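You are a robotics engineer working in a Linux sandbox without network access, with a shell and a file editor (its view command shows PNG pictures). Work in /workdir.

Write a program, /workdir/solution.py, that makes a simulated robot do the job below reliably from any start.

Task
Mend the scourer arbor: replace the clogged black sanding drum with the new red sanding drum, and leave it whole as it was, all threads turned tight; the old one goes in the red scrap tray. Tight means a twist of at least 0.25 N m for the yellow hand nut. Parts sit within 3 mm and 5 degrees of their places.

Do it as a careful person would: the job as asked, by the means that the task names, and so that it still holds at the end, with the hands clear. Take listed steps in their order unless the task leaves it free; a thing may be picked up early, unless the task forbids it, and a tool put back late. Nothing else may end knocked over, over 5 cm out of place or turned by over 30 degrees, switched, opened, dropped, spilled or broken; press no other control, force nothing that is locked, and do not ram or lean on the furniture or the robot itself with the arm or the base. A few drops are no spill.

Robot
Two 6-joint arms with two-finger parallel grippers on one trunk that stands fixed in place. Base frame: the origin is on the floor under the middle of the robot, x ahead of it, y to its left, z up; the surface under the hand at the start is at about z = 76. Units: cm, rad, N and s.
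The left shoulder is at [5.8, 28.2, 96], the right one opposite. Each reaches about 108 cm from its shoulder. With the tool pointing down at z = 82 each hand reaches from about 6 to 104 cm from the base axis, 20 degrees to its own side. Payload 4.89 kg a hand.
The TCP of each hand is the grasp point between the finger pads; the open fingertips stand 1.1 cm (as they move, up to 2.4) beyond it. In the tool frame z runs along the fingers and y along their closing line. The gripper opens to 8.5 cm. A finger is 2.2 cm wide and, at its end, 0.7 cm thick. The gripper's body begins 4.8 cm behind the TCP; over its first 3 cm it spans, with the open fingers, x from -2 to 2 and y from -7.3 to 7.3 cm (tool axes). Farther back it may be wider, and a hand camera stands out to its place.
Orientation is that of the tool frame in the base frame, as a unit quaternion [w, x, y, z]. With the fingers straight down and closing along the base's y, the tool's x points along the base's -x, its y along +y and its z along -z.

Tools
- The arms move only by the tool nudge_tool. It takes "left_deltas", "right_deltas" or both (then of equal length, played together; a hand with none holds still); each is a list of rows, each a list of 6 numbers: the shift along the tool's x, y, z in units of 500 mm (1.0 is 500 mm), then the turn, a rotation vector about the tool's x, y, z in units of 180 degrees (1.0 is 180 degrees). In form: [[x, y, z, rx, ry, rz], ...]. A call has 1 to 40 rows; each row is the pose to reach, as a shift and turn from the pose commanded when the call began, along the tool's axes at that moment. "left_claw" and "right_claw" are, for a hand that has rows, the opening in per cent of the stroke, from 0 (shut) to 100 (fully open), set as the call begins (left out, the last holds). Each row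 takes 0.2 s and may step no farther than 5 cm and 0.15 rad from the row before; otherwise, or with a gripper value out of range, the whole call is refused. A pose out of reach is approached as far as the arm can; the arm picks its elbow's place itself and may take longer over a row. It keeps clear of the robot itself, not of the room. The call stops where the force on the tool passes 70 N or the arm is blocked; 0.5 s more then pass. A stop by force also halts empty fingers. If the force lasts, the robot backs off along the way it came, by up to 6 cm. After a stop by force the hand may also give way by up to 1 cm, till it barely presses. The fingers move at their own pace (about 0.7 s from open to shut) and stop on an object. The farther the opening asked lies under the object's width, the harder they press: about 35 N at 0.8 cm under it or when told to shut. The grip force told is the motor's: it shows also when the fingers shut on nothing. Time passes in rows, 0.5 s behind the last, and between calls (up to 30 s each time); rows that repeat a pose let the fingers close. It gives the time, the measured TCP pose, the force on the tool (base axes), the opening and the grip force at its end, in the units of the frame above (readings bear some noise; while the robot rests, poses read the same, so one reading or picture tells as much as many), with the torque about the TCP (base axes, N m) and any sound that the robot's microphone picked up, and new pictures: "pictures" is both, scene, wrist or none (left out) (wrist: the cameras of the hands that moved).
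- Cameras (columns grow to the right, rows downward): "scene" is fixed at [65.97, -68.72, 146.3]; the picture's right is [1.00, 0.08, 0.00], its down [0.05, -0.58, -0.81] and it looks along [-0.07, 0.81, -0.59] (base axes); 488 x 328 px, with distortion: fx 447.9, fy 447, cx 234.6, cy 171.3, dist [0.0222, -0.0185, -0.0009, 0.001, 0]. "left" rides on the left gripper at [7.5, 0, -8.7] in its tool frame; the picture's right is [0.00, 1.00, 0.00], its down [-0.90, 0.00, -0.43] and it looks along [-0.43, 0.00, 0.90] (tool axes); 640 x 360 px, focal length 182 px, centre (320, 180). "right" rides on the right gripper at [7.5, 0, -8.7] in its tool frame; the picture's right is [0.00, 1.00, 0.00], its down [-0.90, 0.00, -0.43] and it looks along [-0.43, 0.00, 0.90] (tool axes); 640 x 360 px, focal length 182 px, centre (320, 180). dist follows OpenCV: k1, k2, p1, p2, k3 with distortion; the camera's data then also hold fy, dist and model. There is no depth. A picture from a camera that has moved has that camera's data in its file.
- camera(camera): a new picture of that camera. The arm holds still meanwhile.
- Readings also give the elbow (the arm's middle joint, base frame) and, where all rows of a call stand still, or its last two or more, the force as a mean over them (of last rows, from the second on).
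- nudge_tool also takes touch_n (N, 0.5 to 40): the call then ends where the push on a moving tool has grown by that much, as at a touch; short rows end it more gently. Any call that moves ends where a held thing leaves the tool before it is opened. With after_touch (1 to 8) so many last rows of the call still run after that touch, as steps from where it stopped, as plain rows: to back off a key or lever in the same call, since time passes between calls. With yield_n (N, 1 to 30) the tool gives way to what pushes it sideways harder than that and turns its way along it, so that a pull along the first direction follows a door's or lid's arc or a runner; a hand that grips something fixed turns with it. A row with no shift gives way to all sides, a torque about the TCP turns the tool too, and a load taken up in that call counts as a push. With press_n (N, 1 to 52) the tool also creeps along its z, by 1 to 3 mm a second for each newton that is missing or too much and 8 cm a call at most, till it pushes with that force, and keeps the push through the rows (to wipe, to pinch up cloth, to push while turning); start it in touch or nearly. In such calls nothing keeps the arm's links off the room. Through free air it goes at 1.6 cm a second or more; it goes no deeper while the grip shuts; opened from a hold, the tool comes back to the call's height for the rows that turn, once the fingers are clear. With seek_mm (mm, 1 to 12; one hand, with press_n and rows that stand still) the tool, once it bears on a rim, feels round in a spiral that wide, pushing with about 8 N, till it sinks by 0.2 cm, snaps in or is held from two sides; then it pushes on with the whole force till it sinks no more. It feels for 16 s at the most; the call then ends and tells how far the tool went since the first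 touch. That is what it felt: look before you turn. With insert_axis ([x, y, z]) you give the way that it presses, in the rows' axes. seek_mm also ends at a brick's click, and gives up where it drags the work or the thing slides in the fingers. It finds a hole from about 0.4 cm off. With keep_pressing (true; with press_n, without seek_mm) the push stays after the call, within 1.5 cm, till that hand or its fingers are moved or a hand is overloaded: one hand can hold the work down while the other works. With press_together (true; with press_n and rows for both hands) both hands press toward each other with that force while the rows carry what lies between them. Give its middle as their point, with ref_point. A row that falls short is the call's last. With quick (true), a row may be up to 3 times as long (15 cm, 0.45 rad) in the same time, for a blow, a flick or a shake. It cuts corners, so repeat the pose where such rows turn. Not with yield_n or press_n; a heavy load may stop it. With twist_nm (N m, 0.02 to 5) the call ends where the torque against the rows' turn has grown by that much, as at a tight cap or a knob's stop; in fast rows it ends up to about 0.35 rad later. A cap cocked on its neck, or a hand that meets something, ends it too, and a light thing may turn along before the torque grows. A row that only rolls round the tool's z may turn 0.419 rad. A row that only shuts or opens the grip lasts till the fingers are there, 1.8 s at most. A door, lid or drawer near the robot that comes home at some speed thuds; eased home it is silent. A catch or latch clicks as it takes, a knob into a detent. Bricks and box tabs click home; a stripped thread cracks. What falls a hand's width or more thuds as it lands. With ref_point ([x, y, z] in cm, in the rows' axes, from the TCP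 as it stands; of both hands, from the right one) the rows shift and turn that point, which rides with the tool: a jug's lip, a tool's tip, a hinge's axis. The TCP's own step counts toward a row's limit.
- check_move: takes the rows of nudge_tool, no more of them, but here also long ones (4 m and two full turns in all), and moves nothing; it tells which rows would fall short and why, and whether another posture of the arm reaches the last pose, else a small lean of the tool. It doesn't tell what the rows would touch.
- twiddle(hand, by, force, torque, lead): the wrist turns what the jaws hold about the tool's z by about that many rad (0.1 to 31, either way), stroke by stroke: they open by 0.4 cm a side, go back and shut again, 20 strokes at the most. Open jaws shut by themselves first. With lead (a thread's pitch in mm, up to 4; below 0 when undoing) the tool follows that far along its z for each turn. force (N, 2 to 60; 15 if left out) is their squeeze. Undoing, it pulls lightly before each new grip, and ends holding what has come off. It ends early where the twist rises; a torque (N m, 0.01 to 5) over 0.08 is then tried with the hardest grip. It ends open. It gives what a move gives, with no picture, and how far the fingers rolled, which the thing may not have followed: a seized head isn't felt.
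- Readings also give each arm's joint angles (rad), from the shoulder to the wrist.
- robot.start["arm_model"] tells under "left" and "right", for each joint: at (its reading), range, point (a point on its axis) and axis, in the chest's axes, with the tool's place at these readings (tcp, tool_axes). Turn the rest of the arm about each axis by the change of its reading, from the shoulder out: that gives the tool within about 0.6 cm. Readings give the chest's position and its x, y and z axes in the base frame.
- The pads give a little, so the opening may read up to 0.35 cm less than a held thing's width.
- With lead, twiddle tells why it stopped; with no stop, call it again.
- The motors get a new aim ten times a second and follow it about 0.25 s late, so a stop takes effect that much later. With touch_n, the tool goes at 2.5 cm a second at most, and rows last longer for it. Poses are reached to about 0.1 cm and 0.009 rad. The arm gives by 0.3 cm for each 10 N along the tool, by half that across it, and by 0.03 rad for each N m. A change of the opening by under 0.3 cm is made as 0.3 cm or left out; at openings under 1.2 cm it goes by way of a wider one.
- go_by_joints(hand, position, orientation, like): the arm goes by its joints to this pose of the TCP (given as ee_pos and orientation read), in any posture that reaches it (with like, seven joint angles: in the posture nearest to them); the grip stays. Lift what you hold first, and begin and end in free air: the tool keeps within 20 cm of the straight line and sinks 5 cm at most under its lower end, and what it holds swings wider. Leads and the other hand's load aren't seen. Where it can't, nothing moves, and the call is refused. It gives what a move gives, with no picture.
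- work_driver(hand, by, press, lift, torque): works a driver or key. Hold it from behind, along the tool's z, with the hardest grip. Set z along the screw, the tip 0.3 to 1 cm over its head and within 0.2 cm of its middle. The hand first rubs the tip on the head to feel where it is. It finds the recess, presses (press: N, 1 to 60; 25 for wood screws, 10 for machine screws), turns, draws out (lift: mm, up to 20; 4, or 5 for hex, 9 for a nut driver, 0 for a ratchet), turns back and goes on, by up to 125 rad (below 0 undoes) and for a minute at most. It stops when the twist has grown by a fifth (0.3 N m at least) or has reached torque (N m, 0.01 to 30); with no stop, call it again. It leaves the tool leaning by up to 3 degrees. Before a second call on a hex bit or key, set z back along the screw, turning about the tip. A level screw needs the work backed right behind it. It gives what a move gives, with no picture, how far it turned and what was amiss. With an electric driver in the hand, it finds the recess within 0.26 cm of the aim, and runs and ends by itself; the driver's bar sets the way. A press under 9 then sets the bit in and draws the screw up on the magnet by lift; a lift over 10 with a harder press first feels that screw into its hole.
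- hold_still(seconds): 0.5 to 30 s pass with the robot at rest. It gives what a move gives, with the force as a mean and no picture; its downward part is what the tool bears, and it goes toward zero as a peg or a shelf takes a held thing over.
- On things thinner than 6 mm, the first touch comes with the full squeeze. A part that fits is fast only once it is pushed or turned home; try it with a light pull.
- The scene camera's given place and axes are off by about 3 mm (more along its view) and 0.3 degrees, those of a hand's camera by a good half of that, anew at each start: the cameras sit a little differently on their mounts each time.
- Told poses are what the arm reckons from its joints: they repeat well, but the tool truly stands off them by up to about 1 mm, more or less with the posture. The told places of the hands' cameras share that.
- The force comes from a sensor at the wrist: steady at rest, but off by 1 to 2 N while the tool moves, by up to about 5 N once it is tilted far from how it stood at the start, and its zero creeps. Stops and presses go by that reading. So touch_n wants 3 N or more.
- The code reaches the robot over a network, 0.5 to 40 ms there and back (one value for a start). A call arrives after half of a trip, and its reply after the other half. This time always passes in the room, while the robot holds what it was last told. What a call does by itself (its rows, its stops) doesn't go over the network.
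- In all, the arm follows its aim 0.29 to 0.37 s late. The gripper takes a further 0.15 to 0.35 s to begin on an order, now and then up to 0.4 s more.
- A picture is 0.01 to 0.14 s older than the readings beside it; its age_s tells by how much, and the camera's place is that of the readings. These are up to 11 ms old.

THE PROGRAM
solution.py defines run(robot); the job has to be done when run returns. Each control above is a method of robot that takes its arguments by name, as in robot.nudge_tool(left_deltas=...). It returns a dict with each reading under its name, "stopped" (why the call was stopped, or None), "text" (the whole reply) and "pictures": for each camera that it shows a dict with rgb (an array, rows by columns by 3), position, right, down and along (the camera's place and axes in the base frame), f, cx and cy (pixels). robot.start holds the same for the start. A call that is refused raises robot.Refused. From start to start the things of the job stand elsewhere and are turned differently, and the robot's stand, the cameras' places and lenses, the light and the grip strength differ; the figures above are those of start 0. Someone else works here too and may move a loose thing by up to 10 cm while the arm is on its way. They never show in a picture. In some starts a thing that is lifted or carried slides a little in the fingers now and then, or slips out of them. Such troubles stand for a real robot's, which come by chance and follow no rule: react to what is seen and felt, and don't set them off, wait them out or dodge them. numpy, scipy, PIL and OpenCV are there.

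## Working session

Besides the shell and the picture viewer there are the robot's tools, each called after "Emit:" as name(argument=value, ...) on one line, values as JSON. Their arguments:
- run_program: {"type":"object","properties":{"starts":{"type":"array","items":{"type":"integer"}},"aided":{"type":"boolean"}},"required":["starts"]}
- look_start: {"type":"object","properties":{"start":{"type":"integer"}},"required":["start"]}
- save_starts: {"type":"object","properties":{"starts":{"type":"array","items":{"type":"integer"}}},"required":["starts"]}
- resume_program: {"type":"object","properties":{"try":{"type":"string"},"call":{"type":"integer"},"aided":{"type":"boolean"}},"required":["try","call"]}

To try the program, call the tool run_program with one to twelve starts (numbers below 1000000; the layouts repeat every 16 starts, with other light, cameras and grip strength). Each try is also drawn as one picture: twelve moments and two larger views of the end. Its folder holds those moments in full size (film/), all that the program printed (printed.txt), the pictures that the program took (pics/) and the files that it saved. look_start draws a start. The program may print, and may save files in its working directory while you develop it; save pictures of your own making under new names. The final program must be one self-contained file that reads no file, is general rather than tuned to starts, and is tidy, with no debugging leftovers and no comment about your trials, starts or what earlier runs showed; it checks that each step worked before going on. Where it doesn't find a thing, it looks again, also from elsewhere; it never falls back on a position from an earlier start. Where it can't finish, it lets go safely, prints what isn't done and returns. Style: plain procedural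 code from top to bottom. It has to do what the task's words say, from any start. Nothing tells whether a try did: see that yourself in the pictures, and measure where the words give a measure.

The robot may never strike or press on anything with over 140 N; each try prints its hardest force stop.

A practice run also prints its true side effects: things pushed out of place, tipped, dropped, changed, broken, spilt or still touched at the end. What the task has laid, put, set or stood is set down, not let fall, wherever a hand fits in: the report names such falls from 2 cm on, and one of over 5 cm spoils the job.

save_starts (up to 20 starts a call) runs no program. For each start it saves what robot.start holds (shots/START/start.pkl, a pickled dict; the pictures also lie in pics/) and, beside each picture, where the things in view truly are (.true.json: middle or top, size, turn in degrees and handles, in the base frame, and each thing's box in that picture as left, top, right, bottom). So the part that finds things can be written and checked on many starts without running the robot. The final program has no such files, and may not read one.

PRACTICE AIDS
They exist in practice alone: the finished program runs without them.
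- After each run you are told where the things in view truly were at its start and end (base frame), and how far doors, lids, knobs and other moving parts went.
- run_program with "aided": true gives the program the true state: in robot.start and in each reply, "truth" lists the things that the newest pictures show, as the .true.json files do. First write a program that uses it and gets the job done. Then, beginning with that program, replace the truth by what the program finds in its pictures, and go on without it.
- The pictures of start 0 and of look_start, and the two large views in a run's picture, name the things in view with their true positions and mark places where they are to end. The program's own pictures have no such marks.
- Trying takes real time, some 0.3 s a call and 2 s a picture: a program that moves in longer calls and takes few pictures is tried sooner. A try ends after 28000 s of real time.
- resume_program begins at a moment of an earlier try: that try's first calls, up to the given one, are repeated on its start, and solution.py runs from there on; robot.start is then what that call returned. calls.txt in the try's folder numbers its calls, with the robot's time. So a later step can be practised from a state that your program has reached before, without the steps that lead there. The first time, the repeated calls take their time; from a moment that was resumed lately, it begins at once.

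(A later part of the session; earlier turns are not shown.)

```bash
cd /workdir && ls && wc -l dev/main.py && cmp dev/main.py dev/main_v5.py && sed -n 1,330p dev/main.py
```

```text
__pycache__
dev
pics
runs
shots
show_truth.py
solution.py
start0
1060 dev/main.py
"""Mends the scourer arbor with the right arm.

The nut and the parts under it are taken off and parked on the bench, the clogged drum goes
into the scrap tray, and the stack is rebuilt on the new drum and screwed tight.
Lengths are in cm and angles in degrees. A part's place is the middle of its foot.
"""
import itertools

import cv2
import numpy as np
from scipy import ndimage
from scipy.optimize import least_squares
from scipy.spatial.transform import Rotation

UP = np.array([0.0, 0.0, 1.0])
BENCH = 76.0
SHOULDER = np.array([5.8, -28.2])
ARM_BASE = np.array([6.0, -42.0, 96.0])  # where the axes of the arm's first two joints cross
FOLDED, REACH = 20.0, 80.0  # the wrist's first joint moves freely between these distances from it
WRIST_RADIUS = 8.5
WOOD = np.array([0.17, -0.29, 4.7])  # log red/green, log blue/green and log brightness
ROD = 16.3  # height of the rod's end and of the tight nut's top
THREAD_START = 15.3  # height of the nut's foot where its thread begins to bite
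SEATED = 0.9  # a part seen less than this over its seat is taken to rest on it
PITCH_MM = 1.5
TWIST = 0.4
OPEN = 8.5
HOVER = 4.5
TRIES = 9

# A posture is the hand's yaw and tilt. The low parts are held aslant, so the rod passes the palm.
UPRIGHT = (-90.0, 0.0)
SLANTED = (-90.0, 45.0)
LEAN = -25.0  # this tilt keeps the wrist off the arbor when a part lies at its foot
QUARTER_TURN = (-35.0, 55.0)  # between these tilts the hand can swing close to the bench

# seat: height of the foot on the arbor. rims: radii of the edges on the top face. bands: radii
# and colours on the top face. low: height of the fingertips over the foot. squeeze: how far the
# jaws are set under the width; little for soft parts, whose hole would close up.
NUT = dict(width=3.8, height=1.9, seat=14.4, rims=(1.81, 0.55), bands=((1.2, "yellow"),), hole=(0.05, 0.25),
           posture=UPRIGHT, low=0.45, squeeze=1.0)
FLANGE = dict(width=4.2, height=1.0, seat=13.4, rims=(2.02, 0.65), bands=((1.4, "dark"),), hole=(-0.5, -0.2),
              posture=UPRIGHT, low=0.22, squeeze=1.0)
FELT = dict(width=5.6, height=2.0, seat=11.4, rims=(2.6, 0.6), bands=((1.3, "pale"), (2.1, "pale")),
            hole=(0.05, 0.25), posture=UPRIGHT, low=0.3, squeeze=0.5)
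SPACER = dict(width=3.2, height=1.2, rims=(1.57, 0.62), bands=((1.1, "pale"),), hole=(0.05, 0.25),
              low=0.22, squeeze=1.0)
DRUM = dict(width=5.6, height=3.0, seat=3.6, posture=SLANTED, low=0.3)
PARTS = {
    "nut": NUT,
    "nut's hub": dict(NUT, rims=(1.1, 0.55)),  # it shows only when the nut lies upside down
    "flange": FLANGE,
    "felt bob": FELT,
    "upper spacer": dict(SPACER, seat=10.2, posture=UPRIGHT),
    "blue drum": dict(DRUM, width=5.0, height=2.4, seat=7.8, rims=(1.57, 2.12, 0.6),
                      bands=((1.95, "blue"),), hole=(0.05, 0.2), squeeze=0.5),
    "lower spacer": dict(SPACER, seat=6.6, posture=SLANTED),
    "old drum": dict(DRUM, rims=(2.45, 0.65), bands=((1.2, "dark"), (2.1, "dark")), hole=(-0.5, -0.2), squeeze=1.0),
    "new drum": dict(DRUM, rims=(1.84, 2.38, 0.6), bands=((2.25, "red"),), hole=(0.05, 0.2), squeeze=0.5),
}
KNOB = 1.25  # thickness of the nut's knurled part, above its hub
KEPT = ["nut", "flange", "felt bob", "upper spacer", "blue drum", "lower spacer"]
TRAY_RADIUS, TRAY_HEIGHT, TRAY_FLOOR = 8.0, 3.0, 0.4
PLATE_HEIGHT = 1.0
PARKING_RING = 15.0  # parts wait about this far from the arbor, which leaves room around its plate
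UNSEEN_HEIGHT = 12.0  # assumed for whatever stands beyond the part of the bench that was seen
FINGER_ROW = 203  # the fingers show below this row of the hand camera's picture
HELD_ROW, PALM_ROW = 172, 280  # and a held drum and the palm below these
VIEWPOINTS = [(-4, -10, 32), (-4, 14, 30), (4, -24, 28), (3, 4, 27), (-12, -2, 32)]

now = {}


class Trouble(Exception):
    """A step didn't work; it can be tried again after a new look."""


class Failed(Exception):
    """The job can't be finished."""


# ---------------------------------------------------------------- moving

def call(control, **arguments):
    now["reply"] = getattr(now["robot"], control)(**arguments)
    return now["reply"]


def pose(hand="right"):
    w, x, y, z = now["reply"][hand + "_orientation"]
    return np.array(now["reply"][hand + "_ee_pos"], float), Rotation.from_quat([x, y, z, w]).as_matrix()


def tool_axes(posture):
    return Rotation.from_euler("ZY", posture, degrees=True).as_matrix() @ np.diag([-1.0, 1.0, -1.0])


def read_posture():
    """The hand's yaw, counted on past a half turn as the wrist is wound, and its tilt."""
    axes = pose()[1]
    joints = now["reply"]["right_joint angles"]
    yaw = np.degrees(np.arctan2(-axes[0, 1], axes[1, 1]))
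    yaw += 360 * round((np.degrees(joints[0] - joints[-1]) - yaw) / 360)
    return np.array([yaw, np.degrees(np.arctan2(axes[2, 0], -axes[2, 2]))])


def fingertip(opening):
    """How far the fingertips stand beyond the TCP; they swing forward as they close."""
    return np.sqrt(5.67 ** 2 - (opening / 2 - 0.55) ** 2) - 3.2


def gripping():
    return now["reply"]["right_grip_force"] > 1.2 and now["reply"]["right_gripper_width"] > 2.5


def play(rows, **options):
    """Runs rows on the right arm. Tells whether they ended at a touch that was asked for."""
    stopped = call("nudge_tool", right_deltas=[list(map(float, row)) for row in rows], **options)["stopped"] or ""
    if "left the tool" in stopped:
        call("hold_still", seconds=1.5)
    if now["held"] and not gripping():
        raise Trouble("it slipped out of the fingers")
    if "blocked" in stopped or (stopped and not options):
        raise Trouble("the arm was stopped on its way")
    return bool(stopped)


def follow(stops, step):
    """Goes in straight lines from stop to stop; each is a place of the TCP and a posture."""
    way = [np.r_[pose()[0], read_posture()]]
    for place, posture in stops:
        stop = np.r_[place, posture]
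        count = int(max(np.linalg.norm((stop - way[-1])[:3]) / step, np.linalg.norm((stop - way[-1])[3:]) / 7.5)) + 1
        way += [*np.linspace(way[-1], stop, count + 1)[1:], stop]
    for part in np.array_split(way[1:], (len(way) - 2) // 23 + 1):
        start, axes = pose()
        turns = [Rotation.from_matrix(axes.T @ tool_axes(point[3:])).as_rotvec() for point in part]
        play(np.c_[(part[:, :3] - start) @ axes / 50, np.array(turns) / np.pi])
        if np.linalg.norm(pose()[0] - part[-1, :3]) > 1.5:
            raise Trouble("the arm fell short of its goal")


def move(target, posture, step=3.5):
    follow([(target, posture)], step)


def shift(way, step, **options):
    """Shifts the hand without turning it. Tells whether it ended at a touch."""
    count = min(int(np.linalg.norm(way) / step) + 1, 38)
    rows = [np.r_[pose()[1].T @ way * k / count / 50, 0, 0, 0] for k in range(1, count + 1)]
    return play(rows + rows[-1:], **options)


def set_jaws(opening):
    now["held"] = None
    play(np.zeros((4, 6)), right_claw=float(np.clip(100 * opening / OPEN, 0, 100)))


def clear_left_arm():
    start, axes = pose("left")
    way = axes.T @ (np.array([30.0, 40.0, BENCH + 46]) - start)
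    count = int(np.linalg.norm(way) / 3.5) + 1
    call("nudge_tool", left_deltas=[[*(way * k / count / 50), 0, 0, 0] for k in range(1, count + 1)])


# ---------------------------------------------------------------- keeping clear of things

def hand_points(tcp, posture, opening):
    """Points that fill slices through the fingers, the palm, the camera and the wrist."""
    half = opening / 2
    slices = [(fingertip(opening), -1.1, 1.1, half + 0.7), (-1.5, -1.3, 1.3, half + 1.8),
              (-4.8, -2, 2, half + 3.1), (-8, -2, 2, half + 3.1), (-8, -5.6, 9.7, 3.8),
              (-12, -5.6, 9.7, 3.8), (-17, -5, 5, 5), (-23, -5, 5, 5)]
    return tcp + np.array([(x, y, z) for z, back, front, side in slices
                           for x in np.linspace(back, front, int(front - back) // 2 + 2)
                           for y in np.linspace(-side, side, 7)]) @ tool_axes(posture).T


def cells_of(places):
    """Where places lie in the maps of the bench."""
    return tuple(np.clip(np.round(places - now["arbor"])[..., :2].astype(int) + 60, 0, 120).T)


def from_plate(places):
    """How far places lie outside the outline of the arbor's plate; below zero on it."""
    axes, sides = now["plate"]
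    return (np.abs((places - now["arbor"])[..., :2] @ axes) - sides / 2).max(axis=-1)


def intrusions(points, margin, but=None):
    """How deep points lie under the tops of known things near them, and of unseen ones."""
    known = np.where(from_plate(points) < margin, PLATE_HEIGHT, -np.inf)
    discs = [(now["arbor"], 2.8, ROD)]
    discs += [(place, PARTS[name]["width"] / 2, PARTS[name]["height"])
              for name, place in now["places"].items() if name != but]
    if now["tray"] is not None and but != "tray":
        discs.append((now["tray"], TRAY_RADIUS - margin, TRAY_HEIGHT))
    for centre, radius, height in discs:
        near = distance(points, centre) < radius + margin
        known[near] = np.maximum(known[near], height)
    unseen = np.where(now["beyond"][cells_of(points)] > 0, UNSEEN_HEIGHT, -np.inf)
    return now["arbor"][2] + np.array([known, unseen]) - points[:, 2]


def wrist_joints(tcp, posture):
    """Points along the wrist, from its last joint to its first; it stands out toward the robot and to the right."""
    fingers = tool_axes(posture)[:, 2]
    last = tcp - 24.2 * fingers
    x, y, _ = last - ARM_BASE
    bearing = np.arctan2(y, x) - np.arcsin(min(13.4 / np.hypot(x, y), 1))
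    right = np.array([np.sin(bearing), -np.cos(bearing), 0])
    back = np.cross(fingers, right)
    middle = last + 10 * back / np.linalg.norm(back)
    return np.vstack([np.linspace(last, middle, 4), np.linspace(middle, middle + 12.7 * right, 4)])


def stretch(tcp, posture):
    """How far a pose lies outside the arm's easy reach."""
    span = np.linalg.norm(wrist_joints(tcp, posture)[-1] - ARM_BASE)
    return max(span - REACH, FOLDED - span, 0)


def within_reach(tcp, posture):
    """A place of the TCP, drawn back toward the robot if the arm's reach demands it."""
    return tcp - (1.5 * stretch(tcp, posture), 0, 0)


def wrist_shortfall(tcp, posture):
    """How much too low the wrist would be."""
    joints = wrist_joints(tcp, posture)
    tops = np.clip(now["beyond"][cells_of(joints)], TRAY_HEIGHT, UNSEEN_HEIGHT)
    tops[distance(joints, now["arbor"]) < WRIST_RADIUS + 2] = ROD
    return (now["arbor"][2] + tops + WRIST_RADIUS - joints[:, 2]).max()


def travel(target, posture):
    """Goes up as far as is needed to clear everything on the way, across, and down."""
    start, begin = pose()[0], read_posture()
    opening = now["reply"]["right_gripper_width"]
    level = now["arbor"][2] + HOVER + 2
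    for share in np.linspace(0, 1, 25):
        tcp, between = np.r_[start[:2] + share * (target - start)[:2], level], begin + share * (posture - begin)
        depth = intrusions(hand_points(tcp, between, opening), 2.0).max()
        level += max(0, 2.7 + depth, 1 + wrist_shortfall(tcp, between))
    stops = [(np.r_[start[:2], level], begin)] if level > start[2] + 0.3 else []
    if level > target[2] + 0.3:
        stops.append((np.r_[target[:2], level], posture))
    follow(stops + [(target, posture)], 3.0 if now["held"] else 3.5)


def grip_offset(name, tilt):
    """Where the foot of a well held part is, from the TCP, in the tool's axes."""
    part = PARTS[name]
    tip = np.array([-1.1 * tilt / 45, 0.0, fingertip(part["width"])])
    height = part["low"] + (1.1 - abs(tip[0])) * np.sin(np.radians(abs(tilt)))
    return tip - tool_axes((0, tilt)).T @ UP * height


def grip_point(name, place, posture):
    return place - tool_axes(posture) @ grip_offset(name, posture[1])


def crowding(name, place, posture, but=None):
    """Zero where the arm reaches a part at this place and the open hand has room around it."""
    tcp = grip_point(name, place, posture)
    points = hand_points(tcp, posture, PARTS[name]["width"] + 2)
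    known, unseen = np.maximum(intrusions(points, 0.8, but or name) + 0.5, 0)
    return (known.sum() + np.sum(now["beyond"][cells_of(points[unseen > 0])] ** 2) / 50
            + 100 * max(stretch(tcp + UP * height, posture) for height in (0, ROD + 3))
            + 1000 * (wrist_shortfall(tcp, posture) > 0))


def postures_at(place, tilt):
    """The postures of one tilt that the wrist can take at a place, those first that turn a carried part least."""
    bearing = np.degrees(np.arctan2(place[1] - SHOULDER[1], place[0] - SHOULDER[0]))
    best = read_posture()[0] if now["held"] else UPRIGHT[0]
    yaws = sorted(range(-135, -89, 15) if tilt > 10 else range(-180, 211, 15), key=lambda yaw: abs(yaw - best))
    return [(float(yaw), tilt) for yaw in yaws if abs(yaw - bearing) < 162]


def free_yaw(name, place, tilts):
    """A yaw at which the hand has room around a part in each of these tilts, or None."""
    return next((yaw for yaw, _ in postures_at(place, max(tilts))
                 if all(crowding(name, place, (yaw, tilt)) == 0 for tilt in tilts)), None)


def parking_spot(name, tilts):
    """A bare spot near the arbor, and a yaw at which the hand has room there in these tilts."""
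    arbor = now["arbor"]
    spots = grid(arbor, 30, 1.0)
    disc = np.vstack([ring(radius, 0, 20) for radius in (1, 2.5, 4, 5)])
    spots = spots[(share_of(now["overview"], "wood", spots, disc) > 0.93) & (from_plate(spots) > 4.5)]
    costs = np.abs(distance(spots, arbor) - PARKING_RING) - 5 * np.sqrt(now["inland"][cells_of(spots)])
    costs += 4 * np.maximum(now["beyond"][cells_of(spots)] + 11, 0)
    for place in now["places"].values():
        costs += 8 * np.maximum(9.5 - distance(spots, place), 0)
    for place in now["shunned"]:
        costs += 100 * (distance(spots, place) < 6)
    for spot in spots[np.argsort(costs)]:
        if (yaw := free_yaw(name, spot, tilts)) is not None:
            return spot, yaw
    raise Trouble("there is no room to put it down")


# ---------------------------------------------------------------- seeing

def ramp(values, zero, one):
    return np.clip((values - zero) / (one - zero), 0, 1)


def distance(places, place):
    return np.linalg.norm((places - place)[..., :2], axis=-1)


def ring(radius, height, count=16):
    angles = np.arange(count) * 2 * np.pi / count
    return np.c_[radius * np.cos(angles), radius * np.sin(angles), np.full(count, float(height))]


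def grid(centre, span, step):
    offsets = np.arange(-span, span + step / 2, step)
    return centre + np.stack(np.meshgrid(offsets, offsets, [0.0], indexing="ij"), -1).reshape(-1, 3)


def placed_camera(picture, mount):
    """A picture's camera, corrected by a shift and a turn of its mount."""
    axes = np.array([picture["right"], picture["down"], picture["along"]], float)
    return dict(position=picture["position"] + mount[:3] @ axes,
                axes=Rotation.from_rotvec(mount[3:]).as_matrix() @ axes,
                focal=picture["f"], centre=np.array([picture["cx"], picture["cy"]]))
```

```bash
cd /workdir && sed -n 330,700p dev/main.py
```

```text
                focal=picture["f"], centre=np.array([picture["cx"], picture["cy"]]))


def analyse(picture):
    """A picture's camera, its edges, and how well each pixel fits each colour of the job."""
    rgb = cv2.GaussianBlur(picture["rgb"].astype(np.float32), (0, 0), 0.5)
    logs = np.log(rgb + 4)
    tint = np.dstack([logs[..., 0] - logs[..., 1], logs[..., 2] - logs[..., 1], logs.mean(axis=2)])
    red, blue, light = np.moveaxis(tint - now["wood"].astype(np.float32), 2, 0)
    grey = ramp(blue - red, 0.14, 0.26) * ramp(red, -0.42, -0.32) * ramp(red, 0.2, 0.1)
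    wood = ramp(np.abs(blue - red - 0.15 * light), 0.32, 0.24) * ramp(np.abs(red), 0.2, 0.13)
    colours = dict(wood=wood,
                   yellow=ramp(blue, -0.14, -0.3) * ramp(np.abs(red), 0.28, 0.18),
                   red=ramp(red, 0.2, 0.38),
                   blue=ramp(blue - red, 0.8, 1.05),
                   teal=ramp(red, -0.24, -0.32) * ramp(blue, 0.15, 0.28) * ramp(blue, 0.65, 0.55),
                   pale=grey * ramp(light, -0.4, -0.12), dark=grey * ramp(light, -0.12, -0.35),
                   light=light, tint=tint)
    slopes = [cv2.Sobel(np.sqrt(rgb + 10), -1, *order, ksize=1) / 2 for order in ((1, 0), (0, 1))]
    return dict(placed_camera(picture, now["mount"]), picture=picture, colours=colours, slopes=slopes)


def look():
    return analyse(now["robot"].camera(camera="right")["pictures"]["right"])


def look_from(place, posture):
    """A picture from a place, or from as near to it as the arm reaches; an empty hand opens for it."""
    travel(within_reach(place, posture), posture)
    if not now["held"] and now["reply"]["right_gripper_width"] < OPEN - 0.5:
        set_jaws(OPEN)
    return look()


def project(view, points):
    local = (points - view["position"]) @ view["axes"].T
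    return view["focal"] * local[..., :2] / np.maximum(local[..., 2:], 1e-3) + view["centre"]


def sample(image, pixels):
    """An image's values at a table of pixel positions; zero outside it."""
    pixels = np.clip(pixels - 0.5, -9, 9999).astype(np.float32)
    return np.concatenate([cv2.remap(image, pixels[k:k + 30000], None, cv2.INTER_LINEAR)
                           for k in range(0, len(pixels), 30000)])


def share_of(view, colour, places, points):
    """For each place, the mean of a colour over points that are given from that place."""
    return sample(view["colours"][colour], project(view, places[:, None] + points)).mean(axis=1)


def hide_fingers(view, gap=0):
    """Blanks the rows that show the hand, but for a gap of so many columns between the open fingers."""
    for colour in view["colours"].values():
        colour[FINGER_ROW:, :320 - gap // 2] = colour[FINGER_ROW:, 320 + gap // 2:] = colour[PALM_ROW:] = 0
    return view


def face_match(view, name, places):
    """For each place, how well the picture shows the colours of the part's top face there."""
    part = PARTS[name]
    return np.min([share_of(view, colour, places, ring(radius, part["height"]))
                   for radius, colour in part["bands"]], axis=0)


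def rim_strength(view, name, places):
    """For each place and each point on the part's rims, the slope of the picture across the rim."""
    part = PARTS[name]
    points = np.vstack([ring(radius, part["height"], round(28 * radius)) for radius in part["rims"]])
    middle = places.mean(axis=0)
    along = project(view, middle + points + 0.01 * np.cross(UP, points)) - project(view, middle + points)
    along /= np.linalg.norm(along, axis=1, keepdims=True)
    pixels = project(view, places[:, None] + points)
    across = sample(view["slopes"][0], pixels) * along[:, 1:] - sample(view["slopes"][1], pixels) * along[:, :1]
    return np.linalg.norm(across, axis=2)


def fit_part(view, name, guess, span, depth=0.0):
    """The place near a guess, and within depth of its height, where the rims lie best on the edges."""
    sight = guess + UP * PARTS[name]["height"] - view["position"]
    ways = np.array([[1, 0, 0], [0, 1, 0], 5 * sight / abs(sight[2])])
    step, sideways, deep = 0.08, round(span / 0.08), round(depth / 0.4)
    place = guess
    for _ in range(4):
        offsets = itertools.product(*[range(-count, count + 1) for count in (sideways, sideways, deep)])
        places = place + step * np.array(list(offsets)) @ ways
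        place = places[np.sqrt(rim_strength(view, name, places)).mean(axis=1).argmax()]
        step, sideways, deep = step / 2.2, 2, 2 if depth else 0
    return place if (rim_strength(view, name, place[None]) > 0.3).mean() > 0.6 else None


def on_ground(places):
    """The same places at the height of the bench, the arbor's plate or the tray's floor."""
    heights = PLATE_HEIGHT * (from_plate(places) < 0) + TRAY_FLOOR * in_tray(places)
    return np.c_[places[:, :2], now["arbor"][2] + heights]


def behind_rod(view, places):
    sights = np.linspace(places, view["position"], 40)
    return ((distance(sights, now["arbor"]) < 0.9) & (sights[..., 2] < now["arbor"][2] + ROD + 0.5)).any(axis=0)


def find_loose(view, name, places):
    """The best of these places for a part lying flat, by its face, its hole and the ground around, or None."""
    part = PARTS[name]
    places = on_ground(places)
    places = places[(face_match(view, name, places) > 0.6) & (distance(places, now["arbor"]) > 2.5)]
    places = places[~behind_rod(view, places + UP * part["height"])]
    if len(places) == 0:
        return None

    def on_ring(colour, radius, height=part["height"]):
        return sample(view["colours"][colour], project(view, places[:, None] + ring(radius, height)))

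    band = on_ring("tint", part["bands"][-1][0])
    own = band.mean(axis=1, keepdims=True)
    uneven = np.linalg.norm(band - own, axis=2).mean(axis=1)
    outline = ramp(np.linalg.norm(on_ring("tint", part["width"] / 2 + 0.6) - own, axis=2), 0.08, 0.2).mean(axis=1)
    darker = np.sort(on_ring("light", 1.1), axis=1)[:, 2] - on_ring("light", 0.15).mean(axis=1)
    grounds = [("wood", True), ("teal", from_plate(places) < 4)]
    if now["tray"] is not None:
        grounds.append(("red", distance(places, now["tray"]) < 12))
    ground = np.max([on_ring(colour, part["width"] / 2 + 0.6, height).T * near
                     for colour, near in grounds for height in (0, part["height"])], axis=0).mean(axis=0)
    scores = (face_match(view, name, places) * ramp(darker, *part["hole"]) * ramp(outline, 0.55, 0.85)
              * ramp(ground, 0.5, 0.8) * ramp(uneven, 0.4, 0.2))
    scores -= 0.3 * (now["beyond"][cells_of(places)] > 0) * (outline * ground < 0.9)  # print can look like a part
    best = np.argmax(scores + 0.1 * darker - 0.3 * uneven)
    return places[best] if scores[best] > 0.5 else None


def find_on_rod(view, name, highest):
    """The part's place on the arbor's rod, up to a height, or None."""
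    heights = np.arange(PARTS[name]["seat"] - 0.3, highest, 0.05)
    places = now["arbor"] + heights[:, None] * UP
    strength = rim_strength(view, name, places)
    scores = np.sqrt(strength).mean(axis=1) * (face_match(view, name, places) > 0.62)
    best = scores.argmax()
    return places[best] if scores[best] > 0 and (strength[best] > 0.3).mean() > 0.5 else None


def colour_map(view, colour, height, step):
    """Where a colour is, seen from above at a height, on a grid around the arbor; and that grid."""
    places = grid(now["arbor"] + UP * height, 60, step)
    places = places.reshape(round(np.sqrt(len(places))), -1, 3)
    return sample(view["colours"][colour], project(view, places)) > 0.5, places


def largest_patch(view, colour, height, step):
    seen, places = colour_map(view, colour, height, step)
    labels = ndimage.label(ndimage.binary_opening(seen))[0]
    largest = 1 + np.bincount(labels.ravel(), minlength=2)[1:].argmax()
    return ndimage.binary_fill_holes(labels == largest), places


def contrast(view, places, patch):
    """How much a patch of a grid of places differs in tint from what lies around it."""
    around = ndimage.binary_dilation(patch, iterations=4) & ~ndimage.binary_dilation(patch, iterations=2)
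    inner, outer = (sample(view["colours"]["tint"], project(view, places[area][:, None])) for area in (patch, around))
    return np.median(np.linalg.norm(outer - np.median(inner, axis=0), axis=2))


def find_askew(view, name):
    """Patches on the bench with the part's colour and size, however it lies.

    Gives the place of each and, for a part on its side, the hand's yaw that spans its width.
    """
    part, eye = PARTS[name], view["position"]
    seen, places = colour_map(view, part["bands"][-1][1], 1.5, 0.2)
    known = [(now["arbor"] + UP * z, 2.8 if z < part["seat"] else 0.7) for z in range(3, 17)]
    known += [(place + UP * PARTS[other]["height"], PARTS[other]["width"] / 2)
              for other, place in now["places"].items() if other != name]
    for centre, radius in known:
        scale = (places[0, 0, 2] - eye[2]) / (centre[2] - eye[2])
        seen &= distance(places, eye + scale * (centre - eye)) > scale * radius + 0.2
    labels, count = ndimage.label(ndimage.binary_opening(ndimage.binary_fill_holes(seen), iterations=2))
    found = []
    for label in range(1, count + 1):
        middle, sides, turn = cv2.minAreaRect(places[labels == label][:, :2].astype(np.float32))
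        place = np.r_[middle, now["arbor"][2]]
        fits = 0.8 < max(sides) / part["width"] < 1.3 and min(sides) > 0.7 * part["height"]
        if fits and now["inland"][cells_of(place)] > 2 and contrast(view, places, labels == label) > 0.25:
            on_side = min(sides) < (part["width"] + part["height"]) / 2
            found.append((place, turn + 90 * (sides[0] > sides[1]) if on_side else None))
    return found


def note_tray(view, last_row=FINGER_ROW):
    """Renews the tray's place and the hand's yaw that spans its length, if it shows whole above a row."""
    patch, places = largest_patch(view, "red", TRAY_HEIGHT / 2, 0.25)
    if patch.any():
        centre, sides, turn = cv2.minAreaRect(places[patch][:, :2].astype(np.float32))
        pixels = project(view, places[patch])
        whole = pixels.min() > 2 and pixels[:, 0].max() < 638 and pixels[:, 1].max() < last_row - 2
        if whole and 8.5 < min(sides) and 11.5 < max(sides) < 19:
            now["tray"], now["tray yaw"] = np.r_[centre, now["arbor"][2]], turn + 90 * (sides[0] > sides[1])


def in_tray(places):
    return now["tray"] is not None and distance(places, now["tray"]) < 4.5


def find_arbor(views):
    """The arbor's rough place, from its plate, its blue drum and its nut, or None."""
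    places = grid(np.array([60.0, 0.0, BENCH]), 45, 0.75)
    scores = [share_of(view, "teal", places, ring(4.3, PLATE_HEIGHT))
              + share_of(view, "yellow", places, ring(1.1, ROD, 8))
              + share_of(view, "blue", places, ring(1.0, 9.0, 8)) / 2
              + share_of(view, "wood", places, ring(9.5, 0)) / 2 for view in views]
    best = np.sum(scores, axis=0).argmax()
    return places[best] if np.max(scores, axis=0)[best] > 1.25 else None


# ---------------------------------------------------------------- measuring the arbor and the bench

def locate_arbor():
    """Finds the arbor roughly, confirms it from above, and takes the bench's colour from that picture."""
    guess = find_arbor([analyse(picture) for picture in now["robot"].start["pictures"].values()])
    stands = itertools.cycle([(55, -15), (45, 5), (68, -5), (40, -25), (60, 15)])
    for _ in range(8):
        stand = np.r_[next(stands), BENCH + 34] if guess is None else guess + VIEWPOINTS[0]
        move(within_reach(stand, (0, 0)), (0, 0))
        view = hide_fingers(look())
        earlier, guess = guess, find_arbor([view])
        if earlier is not None and guess is not None and distance(guess, earlier) < 5:
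            around = np.vstack([ring(radius, 0, 40) for radius in (9, 11, 13)])
            now["wood"] = np.median(sample(view["colours"]["tint"], project(view, guess + around[None]))[0], axis=0)
            now["arbor"] = guess
            return
    raise Failed("the arbor was not found")


def sight_nut(target, posture, span):
    """Looks at the tight nut from a pose. Gives the picture and the nut's place by that picture."""
    for aside in (0, 0.6, -0.6):
        move(target + (aside, aside, abs(aside)), posture)
        view = look()
        places = grid(now["arbor"] + UP * PARTS["nut"]["seat"], span, 0.15)
        match = face_match(view, "nut", places)
        nut = fit_part(view, "nut", places[match >= 0.9 * match.max()].mean(axis=0), 0.6, 0.4 * span)
        if nut is not None:
            return view, nut
    raise Failed("the nut was not seen on the arbor")


def measure_arbor():
    """Feels the nut's height, and sights it from several sides to learn how the camera sits on the hand."""
    seat = UP * PARTS["nut"]["seat"]
    for height, span in ((27, 4), (23, 1.5)):
        now["arbor"] = sight_nut(now["arbor"] + UP * height, (0, 0), span)[1] - seat
    set_jaws(1.6)
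    move(now["arbor"] + UP * (ROD + 5.5), (0, 0))
    if not (feel_down(4, force=3) or feel_down(4, force=3)):
        raise Failed("the nut was not felt")
    now["arbor"][2] = pose()[0][2] - fingertip(1.6) - ROD
    shift(UP * 2.5, 1.5)
    set_jaws(OPEN)
    sights = [sight_nut(now["arbor"] + UP * (ROD + 4.5), (yaw, 0), 1) for yaw in (80, 0, -90)]
    for posture in (SLANTED, UPRIGHT):
        for height in (3.5, 0.3):
            sights.append(sight_nut(grip_point("nut", now["arbor"] + seat + UP * height, posture), posture, 1))
        shift(UP * 3.5, 2)
    top = UP * PARTS["nut"]["height"]
    pixels = [project(view, nut + top) for view, nut in sights]

    def misfits(unknown):
        centre, mount = unknown[:3], unknown[3:]
        errors = [project(placed_camera(view["picture"], mount), centre + top) - pixel
                  for (view, _), pixel in zip(sights, pixels)]
        return np.r_[np.ravel(errors) / 0.4, mount[:3] / 0.2, mount[3:] / 0.004,
                     (centre - now["arbor"] - seat)[2] / 0.04]

    solved = least_squares(misfits, np.r_[now["arbor"] + seat, np.zeros(6)], loss="soft_l1", f_scale=2).x
    now["mount"] = solved[3:]
    now["arbor"][:2] = solved[:2]
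    for posture, (view, _) in ((SLANTED, sights[-3]), (UPRIGHT, sights[-1])):
        nut = fit_part(analyse(view["picture"]), "nut", now["arbor"] + seat, 0.5)
        if nut is None:
            raise Failed("the views of the nut don't agree")
        now["rod"][posture] = nut - seat


def map_bench():
    """Notes the plate's outline, how far inside the bench each place is, and how far beyond the clear space."""
    move(now["arbor"] + VIEWPOINTS[0], (0, 0))
    view = hide_fingers(look())
    teal, places = colour_map(view, "teal", PLATE_HEIGHT, 0.25)
    offsets = (places - now["arbor"])[ndimage.binary_opening(teal) & (distance(places, now["arbor"]) < 9)]
    if len(offsets) < 300:
        raise Failed("the arbor's plate was not seen")
    _, sides, turn = cv2.minAreaRect(offsets[:, :2].astype(np.float32))
    now["plate"] = Rotation.from_euler("z", turn, degrees=True).as_matrix()[:2, :2], np.array(sides) + 0.3
    bench = largest_patch(view, "wood", 0, 1.0)[0]
    now["inland"] = ndimage.distance_transform_edt(bench)
    clear = np.maximum.accumulate(bench[::-1], axis=0)[::-1]  # the bench in view, and the air before it
    now["beyond"] = ndimage.distance_transform_edt(~clear) - ndimage.distance_transform_edt(clear)


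def on_bench(view):
    """The places of a fine grid that the picture shows to lie on the bench."""
    bench, places = largest_patch(view, "wood", 0, 0.35)
    near = ndimage.distance_transform_edt(~bench) * 0.35 < 2
    return places[near | in_tray(places)]


def find_parts(view, name):
    """Renews the places of the loose parts from a picture. Tells whether it shows the named part."""
    places = now["places"]
    found = {other: find_loose(view, other, grid(place, 1.4, 0.35)) for other, place in places.items()}
    places.update({other: place for other, place in found.items() if place is not None})
    for other in dict.fromkeys([name, *places] if now["on rod"] is None else places):
        if found.get(other) is None:
            spots = on_bench(view)
            for third, place in places.items():
                spots = spots[distance(spots, place) < 13 if third == other else distance(spots, place) > 3.2]
            found[other] = find_loose(view, other, spots)
            if found[other] is not None:
                places[other] = found[other]
    return now["on rod"] is not None or found[name] is not None


def tried_at(place):
    """The yaws of the grips that have been tried at a place for the present part."""
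    return [yaw for earlier, yaw in now["tried"] if distance(earlier, place) < 2]


def survey(name):
    """Finds the tray and the loose parts anew, and looks from more places until it sees the named part."""
    now.update({"on rod": None, "askew": False})
    views = []
    for viewpoint in VIEWPOINTS:
        views.append(hide_fingers(look_from(now["arbor"] + viewpoint, (0, 0)), gap=124))
        note_tray(views[-1])
        if len(views) == 1:
            now["overview"] = views[0]
            if name not in now["places"] and len(tried_at(now["arbor"])) < 3:
                now["on rod"] = find_on_rod(views[0], name, PARTS[name]["seat"] + 1.3)
        if find_parts(views[-1], name) and now["tray"] is not None:
            return
    if now["tray"] is None:
        raise Failed("the tray was not found")
    patches = np.array([place for view in views for place, _ in find_askew(view, name)]).reshape(-1, 3)
    patches = [place for place in patches if (distance(patches, place) < 2).sum() > 1 and len(tried_at(place)) < 4]
    if patches:
        now["places"][name], now["askew"] = min(patches, key=lambda place: len(tried_at(place))), True
        return
    now["places"].pop(name, None)
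    now["on rod"] = find_on_rod(views[0], name, ROD + 0.5)
    if now["on rod"] is None:
        raise Failed(f"the {name} was not found")


# ---------------------------------------------------------------- handling a part

def held_place():
    tcp, axes = pose()
    return tcp + axes @ now["offset"]


def close_on(name, place):
    part = PARTS[name]
    for _ in range(2):
        set_jaws(part["width"] - part["squeeze"])
        if gripping() and now["reply"]["right_gripper_width"] < part["width"] + 0.4:
            tcp, axes = pose()
            now["held"], now["offset"] = name, axes.T @ (place - tcp) * (1, 0, 1)
            now["level"] = 5.0 * round(read_posture()[1] / 5)  # the hand's tilt at which the part lies flat
            now["places"].pop(name, None)
            return
    set_jaws(part["width"] + 1.5)
    raise Trouble("the fingers did not close on it")
```

```bash
cd /workdir && sed -n 700,1070p dev/main.py; cat dev/tail.py
```

```text
    raise Trouble("the fingers did not close on it")


def see_grip():
    """Sees where the held part sits between the fingers. Tells whether it was seen."""
    view, expected = look(), held_place()
    seen = fit_part(view, now["held"], expected, 1.2, 1.6)
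    if seen is None:
        return False
    sight = seen + UP * PARTS[now["held"]]["height"] - view["position"]
    sight /= -sight[2]
    level = seen + sight * (seen[2] - expected[2])
    # Seen from the side, a slide down the fingers shows as a shift; from above, only in the part's size.
    if np.linalg.norm(sight[:2]) > 0.4:
        slide, least = (expected - level)[:2] @ sight[:2] / (sight[:2] @ sight[:2]), 0.33
    else:
        slide, least = expected[2] - seen[2], 0.9
    tcp, axes = pose()
    now["offset"] = axes.T @ (level + sight * slide * (abs(slide) > least) - tcp)
    return True


def feel_down(way, step=0.12, force=3.5):
    """Lowers the hand by way or until it touches. Tells whether it touched."""
    return way > 0.02 and shift(-UP * way, step, touch_n=force)


def hover_over(name, posture):
    """Brings the open hand over a part that lies flat. Gives the picture from there and the part's exact place."""
    place = now["places"][name]
    now["tried"].append((place, posture[0]))
    travel(grip_point(name, place, posture) + UP * HOVER, posture)
    set_jaws(PARTS[name]["width"] + 2)
    view = look()
    place = find_loose(view, name, grid(place, 2, 0.2))
    place = None if place is None else fit_part(view, name, place, 0.6)
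    if place is None:
        raise Trouble("it is not where it was seen")
    return view, place


def grasp(name, place, target, posture):
    """Comes down to a place of the TCP and closes the fingers on a part there."""
    move(target + UP * (HOVER - 1), posture)
    if feel_down(pose()[0][2] - target[2], 0.35, 5):
        raise Trouble("the fingers met something on the way down")
    close_on(name, place)


def pick(name, place, posture):
    """Takes a part off the bench with a grip that is true enough to fit it."""
    grasp(name, place, grip_point(name, place, posture), posture)
    shift(UP * 1.5, 0.5)
    if not see_grip() or np.linalg.norm(now["offset"] - grip_offset(name, posture[1])) > 0.6:
        raise Trouble("it sits badly in the fingers")


def gather(name):
    """Takes up a loose part by feel, however it lies, after a look from straight above."""
    width, rough = PARTS[name]["width"], now["places"][name]
    view = hide_fingers(look_from(rough + (0, -7.5, ROD + 8), UPRIGHT))
    patches = [patch for patch in find_askew(view, name) if distance(patch[0], rough) < 3]
    place, across = min(patches, key=lambda patch: distance(patch[0], rough), default=(rough, None))
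    on_side = across is not None
    if in_tray(place) and not on_side:
        across = now["tray yaw"]

    def apart(yaw, other):
        return abs((yaw - other + 90) % 180 - 90)

    def cost(posture):
        repeats = sum(apart(posture[0], yaw) < 25 for yaw in tried_at(place))
        misfit = 0 if across is None else apart(posture[0], across)
        return crowding(name, place, posture) + 10 * repeats + misfit + abs(posture[1]) / 20

    tilts = (0.0, LEAN) if on_side else (0.0, LEAN, SLANTED[1])
    posture = min((posture for tilt in tilts for posture in postures_at(place, tilt)), key=cost)
    now["tried"].append((place, posture[0]))
    # Near unseen things, which may overhang, the hand feels its way in from afar and leaves along its fingers.
    way_in = tool_axes(posture)[:, 2] * (18 if now["beyond"][cells_of(place)] > -4 else 1)
    travel(grip_point(name, place, posture) + UP * HOVER - way_in, posture)
    set_jaws(width + 2.4)
    if shift(way_in, 0.5, touch_n=4):
        shift(-way_in / 3, 1.5)
        raise Trouble("the hand met something on the way down")
    feel_down(HOVER + 1.5, 0.25, 4)
    shift(UP * (fingertip(width) - fingertip(width + 2.4) + 0.2), 0.5)
    close_on(name, np.r_[place[:2], (pose()[0] + tool_axes(posture) @ grip_offset(name, posture[1]))[2]])
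    if on_side:
        now["level"] = SLANTED[1]
    shift(UP * 3.5, 0.5)
    shift(-way_in / 2, 1.0)


def set_down(place, posture, play_room, leeway):
    """Lowers the held part onto a place and lets go. Keeps hold and tells so if it touches too early."""
    name = now["held"]
    travel(place + UP * HOVER - tool_axes(posture) @ now["offset"], posture)
    see_grip()
    touched = feel_down(held_place()[2] - place[2] - 0.8, 0.4) or feel_down(2.5)
    if not touched or held_place()[2] - place[2] > leeway:
        shift(UP * 3, 1)
        return False
    now["places"][name], now["tried"] = np.r_[held_place()[:2], place[2]], []
    set_jaws(PARTS[name]["width"] + play_room)
    shift(UP * HOVER, 1.5)
    return True


def park(later=()):
    """Puts the held part down where the hand will have room to take it again, also in the later tilts."""
    name, tilt = now["held"], now["level"]
    for leeway in (0.9, 2.0, 3.5):
        spot, yaw = parking_spot(name, {tilt, PARTS[name]["posture"][1], *later})
        now["shunned"].append(spot)
        if set_down(spot, (yaw, tilt), 1.6, leeway):
            now["shunned"].clear()
            return
    raise Trouble("it did not come to rest on the bench")


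def turn_nut_over(place):
    """Rights the upturned nut by two quarter turns, standing it on its rim between them."""
    yaw = free_yaw("nut", place, QUARTER_TURN)
    if yaw is None:
        gather("nut")
        park(QUARTER_TURN)
        return
    begin, end = [(yaw, tilt) for tilt in QUARTER_TURN]
    heights = KNOB / 2, NUT["width"] / 2, NUT["height"] - KNOB / 2
    for corner, before, after in zip((0.8, -0.7), heights, heights[1:]):
        # The knob's middle is held near the corner of the pads that comes closest to the bench.
        knob = np.array([corner, 0, fingertip(NUT["width"]) - 0.25])
        target = place + UP * before - tool_axes(begin) @ knob
        travel(target + UP * HOVER, begin)
        grasp("nut", place, target, begin)
        shift(UP * 3, 0.5)
        move(place + UP * (after + 2.5) - tool_axes(end) @ knob, end, 1.0)
        if not feel_down(3.5):
            raise Trouble("it did not come to rest on the bench")
        set_jaws(NUT["width"] + 2)
        shift(UP * HOVER, 1.5)
    now["tried"] = []


def scrap():
    """Sets the held drum into the tray, after a last look at the tray from close by."""
    tilt = now["level"]
    note_tray(look_from(now["tray"] + (0, -12, ROD + 5), (-90, tilt)), HELD_ROW)
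    place = now["tray"] + UP * TRAY_FLOOR
    posture = min(postures_at(place, tilt), key=lambda posture: crowding("old drum", place, posture, "tray"))
    if tilt != 0 and crowding("old drum", place, posture, "tray") > 0:
        park()
    elif set_down(place, posture, 0.8, 1.2):
        now["scrapped"] = True
    else:
        raise Trouble("it did not come to rest on the tray's floor")


def seen_seated(name):
    return now["on rod"] is not None and now["on rod"][2] - now["arbor"][2] < PARTS[name]["seat"] + SEATED


def grip_on_rod(name):
    part = PARTS[name]
    posture, rod = part["posture"], now["rod"][part["posture"]]
    place = rod + UP * (part["seat"] if seen_seated(name) else now["on rod"][2] - rod[2])
    target = grip_point(name, place, posture)
    now["tried"].append((place, posture[0]))
    travel(grip_point(name, rod + UP * (ROD + 2), posture), posture)
    set_jaws(part["width"] + 2)
    if feel_down(pose()[0][2] - target[2] - 0.6, 0.5, 5) or feel_down(pose()[0][2] - target[2], 0.15, 5):
        if pose()[0][2] > target[2] + 0.25:
            raise Trouble("the fingers met something on the way down")
    close_on(name, place)


def lift_off_rod():
    """Draws the held part up off the rod. Tells whether it came free."""
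    way = now["arbor"][2] + ROD + 1 - held_place()[2]
    return way < 0 or not shift(UP * way, 0.45, touch_n=12)


def aim_at_rod(name):
    """Brings the held part's hole over the end of the rod."""
    posture = PARTS[name]["posture"]
    over = now["rod"][posture] + UP * (ROD + 0.7)
    travel(over + UP * 2 - tool_axes(posture) @ now["offset"], posture)
    for _ in range(4):
        if not see_grip():
            raise Trouble("it is not seen between the fingers")
        miss = over - held_place()
        if np.linalg.norm(miss[:2]) < 0.04 and abs(miss[2]) < 0.5:
            return
        shift(miss, 1)


def thread_on(name):
    """Lowers the held part along the rod until it rests, feeling for the hole where it catches."""
    height = THREAD_START if name == "nut" else PARTS[name]["seat"]
    rest = now["arbor"][2] + height
    stages = ((max(ROD - 3 - height, 0.7), 0.13), (0.7, 0.4), (-2.0, 0.12))
    gap = np.inf
    for _ in range(6):
        if not any(feel_down(held_place()[2] - rest - until, step) for until, step in stages):
            raise Trouble("it met nothing on the way down")
        earlier, gap = gap, held_place()[2] - rest
        if gap < 0.35:
            return
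        if gap > earlier - 0.8:
            break
        play(np.zeros((3, 6)), press_n=7, seek_mm=4, insert_axis=[float(v) for v in pose()[1].T @ -UP])
    if gap > 1.6 or name == "nut":
        raise Trouble("it does not slide down the rod")


def unscrew():
    for _ in range(5):
        if call("twiddle", hand="right", by=-31, lead=-PITCH_MM, force=30)["stopped"]:
            break
    close_on("nut", now["rod"][UPRIGHT] + UP * THREAD_START)


def tighten():
    """Screws the nut down, then turns it on by hair's breadths and notes the twist that it bears."""
    now["held"] = None
    for _ in range(5):
        if call("twiddle", hand="right", by=31, lead=PITCH_MM, force=30, torque=TWIST)["stopped"]:
            break
    idle = now["reply"]["right_wrist_torque"][2]
    close_on("nut", now["rod"][UPRIGHT] + UP * PARTS["nut"]["seat"])
    for _ in range(40):
        now["twist"] = call("hold_still", seconds=0.5)["right_wrist_torque"][2] - idle
        if now["twist"] > 0.33:
            return
        play([[0, 0, 0, 0, 0, 0.004 / np.pi]] * 2)


def let_go():
    """Puts down whatever is still held, as safely as can be, and lifts the hand."""
    for tries_left in range(4, -1, -1):
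        name, now["held"] = now["held"], None
        try:
            call("hold_still", seconds=1.5)
            if name and gripping():
                now["held"] = name
                on_rod = distance(held_place(), now["arbor"]) < 2
                if tries_left > 1 and (lift_off_rod() if on_rod else held_place()[2] > now["arbor"][2] + 2.5):
                    park()
                else:
                    feel_down(held_place()[2] - now["arbor"][2] + 2, 0.4)
                    set_jaws(PARTS[name]["width"] + 1.6)
            shift(UP * 3, 1)
            return
        except Trouble:
            continue


# ---------------------------------------------------------------- the job

def take_off(name):
    if now["on rod"] is None:
        gather(name)
    else:
        grip_on_rod(name)
        if name == "nut":
            unscrew()
        if not lift_off_rod():
            raise Trouble("it binds on the rod")
    if name == "old drum":
        scrap()
    else:
        park()


def is_off(name):
    if name not in now["places"]:
        return False
    if name == "old drum":
        # One that fell into the tray is taken up and set down properly, if the fingers can get at it.
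        return in_tray(now["places"][name]) and (now["scrapped"] or len(now["tried"]) > 2)
    return from_plate(now["places"][name]) > PARTS[name]["width"] / 2 + 0.5 and not now["askew"]


def fetch(name):
    """Brings a loose part over the rod and tells so; one that lies badly for that is only laid out anew."""
    place, tilt = now["places"][name], PARTS[name]["posture"][1]
    yaw = free_yaw(name, place, [tilt])
    if yaw is None or tried_at(place) or not is_off(name):
        take_off(name)
        return False
    view, place = hover_over(name, (yaw, tilt))
    if name == "nut" and (upturned := fit_part(view, "nut's hub", place, 0.8)) is not None:
        turn_nut_over(upturned)
        return False
    pick(name, place, (yaw, tilt))
    aim_at_rod(name)
    return True


def put_on(name):
    if now["on rod"] is None:
        if not fetch(name):
            return
    elif name == "nut" or seen_seated(name):
        grip_on_rod(name)
    else:
        take_off(name)
        return
    thread_on(name)
    if name == "nut":
        tighten()
    set_jaws(PARTS[name]["width"] + 1.6)
    now["fitted"] = name


def is_on(name):
    """Whether the part has been both felt and seen on its seat, and the nut is tight."""
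    return now["fitted"] == name and seen_seated(name) and (name != "nut" or now["twist"] > 0.3)


def work_on(name, action, is_done):
    """Repeats an action on a part, each time after a new look, until a look shows it done."""
    now["tried"] = []
    for tries_left in range(TRIES, -1, -1):
        try:
            survey(name)
            if is_done(name):
                return
            if tries_left:
                action(name)
        except Trouble as trouble:
            print(f"The {name}: {trouble}. Looking again.")
            let_go()
    raise Failed(f"the {name} could not be brought to its place")


def run(robot):
    now.clear()
    now.update(robot=robot, reply=robot.start, wood=WOOD, mount=np.zeros(6), rod={}, places={},
               tried=[], shunned=[], tray=None, held=None, fitted=None, scrapped=False, twist=0.0)
    steps = [(f"take off the {name}", name, take_off, is_off) for name in KEPT]
    steps.append(("put the old drum in the tray", "old drum", take_off, is_off))
    steps += [(f"fit the {name}", name, put_on, is_on) for name in ["new drum"] + KEPT[::-1]]
    steps.append(("see that the old drum is in the tray", "old drum", take_off, is_off))
    try:
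        clear_left_arm()
        locate_arbor()
        measure_arbor()
        map_bench()
        survey("new drum")
        while steps:
            work_on(*steps[0][1:])
            steps.pop(0)
        print(f"Done: the arbor is whole, its nut bears {now['twist']:.2f} N m, and the old drum is in the tray.")
    except (Failed, Trouble, robot.Refused) as reason:
        print(f"Stopped: {reason}. Not done: {'; '.join(step[0] for step in steps)}.")
        try:
            let_go()
        except robot.Refused as reason:
            print(f"The hand could not let go: {reason}.")


# ---- development only: tracing
import functools as _ft, os as _os
np.set_printoptions(precision=2, suppress=True, linewidth=200)
_log = open("trace.txt", "w")
_count = [0]
def _say(*a):
    print(f"{now['reply']['t']:6.0f}", *a, file=_log, flush=True)
def _rel(x):
    if isinstance(x, np.ndarray) and x.shape == (3,) and "arbor" in now and x[2] > 50: return x - now["arbor"]
    return x
def _short(x):
    if isinstance(x, dict): return "view"
    if isinstance(x, np.ndarray) and x.size > 6: return f"<{len(x)}>"
    if isinstance(x, (tuple, list)): return "(" + " ".join(_short(y) for y in x) + ")"
    if isinstance(x, float): return f"{x:.2f}"
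    return str(_rel(x)) if not callable(x) else x.__name__
def _wrap(name, enter=False):
    f = globals()[name]
    @_ft.wraps(f)
    def g(*a, **k):
        if enter: _say("==", name, _short(a))
        r = f(*a, **k)
        if not enter: _say("  ", name, _short(a), "->", _short(r))
        return r
    globals()[name] = g
for _n in "fit_part find_on_rod find_askew parking_spot feel_down".split(): _wrap(_n)
for _n in "take_off put_on gather hover_over pick turn_nut_over set_down scrap grip_on_rod aim_at_rod thread_on unscrew tighten let_go lift_off_rod".split(): _wrap(_n, True)
_call, _look, _survey, _measure, _see = call, look, survey, measure_arbor, see_grip
def call(control, **k):
    r = _call(control, **k)
    heard = [l for l in r["text"].split("\n") if l.startswith("heard")]
    if r["stopped"] or heard or control == "twiddle" or "press_n" in k or "right_claw" in k or (k.get("right_deltas") and len(k["right_deltas"]) == 2 and k["right_deltas"][0][:5] == [0] * 5):
        _say("   call", control, [x for x in k if "deltas" not in x], _rel(pose()[0]), "F", r.get("right_mean force", r["right_ft_force"]), "Tz", r["right_wrist_torque"][2], "w", r["right_gripper_width"], "g", r["right_grip_force"], (r["stopped"] or "")[:130], heard or "", r.get("fingers rolled", ""))
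    return r
def look():
    import pickle
    r = now["robot"].camera(camera="right")
    p = r["pictures"]["right"]
    _count[0] += 1
    d = dict(p, truth=r.get("truth"), now={k: v for k, v in now.items() if k not in ("robot", "reply", "overview")}, tcp=pose())
    pickle.dump(d, open(f"p{_count[0]:03d}.pkl", "wb"))
    now["truth"] = r.get("truth")
    _say("   look", _count[0])
    return analyse(p)
def _true(name):
    key = {"upper spacer": "spacer", "lower spacer": "spacer", "old drum": "black", "new drum": "new red", "blue drum": "blue", "felt bob": "felt"}.get(name, name)
    return [(np.array(t["centre"]) - UP * PARTS[name]["height"] / 2 - now["arbor"], t.get("tilt")) for t in now["truth"] or [] if key in t["name"] and "size" in t]
def survey(name):
    try: _survey(name)
    finally: _say("survey", name, "rod", _rel(now["on rod"]), "tray", _rel(now["tray"]), {k: tuple(np.round(_rel(v)[:2], 1).tolist()) for k, v in now["places"].items()}, _true(name) or "")
def measure_arbor():
    _measure()
    _say("arbor", now["arbor"], "mount", now["mount"] * [1, 1, 1, 57, 57, 57], {k: v - now["arbor"] for k, v in now["rod"].items()}, "wood", now["wood"])
def see_grip():
    r = _see()
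    _say("   grip", r, "off-nominal", pose()[1] @ (now["offset"] - grip_offset(now["held"], now["level"])), "at", _rel(held_place()), _true(now["held"]) or "")
    return r
```

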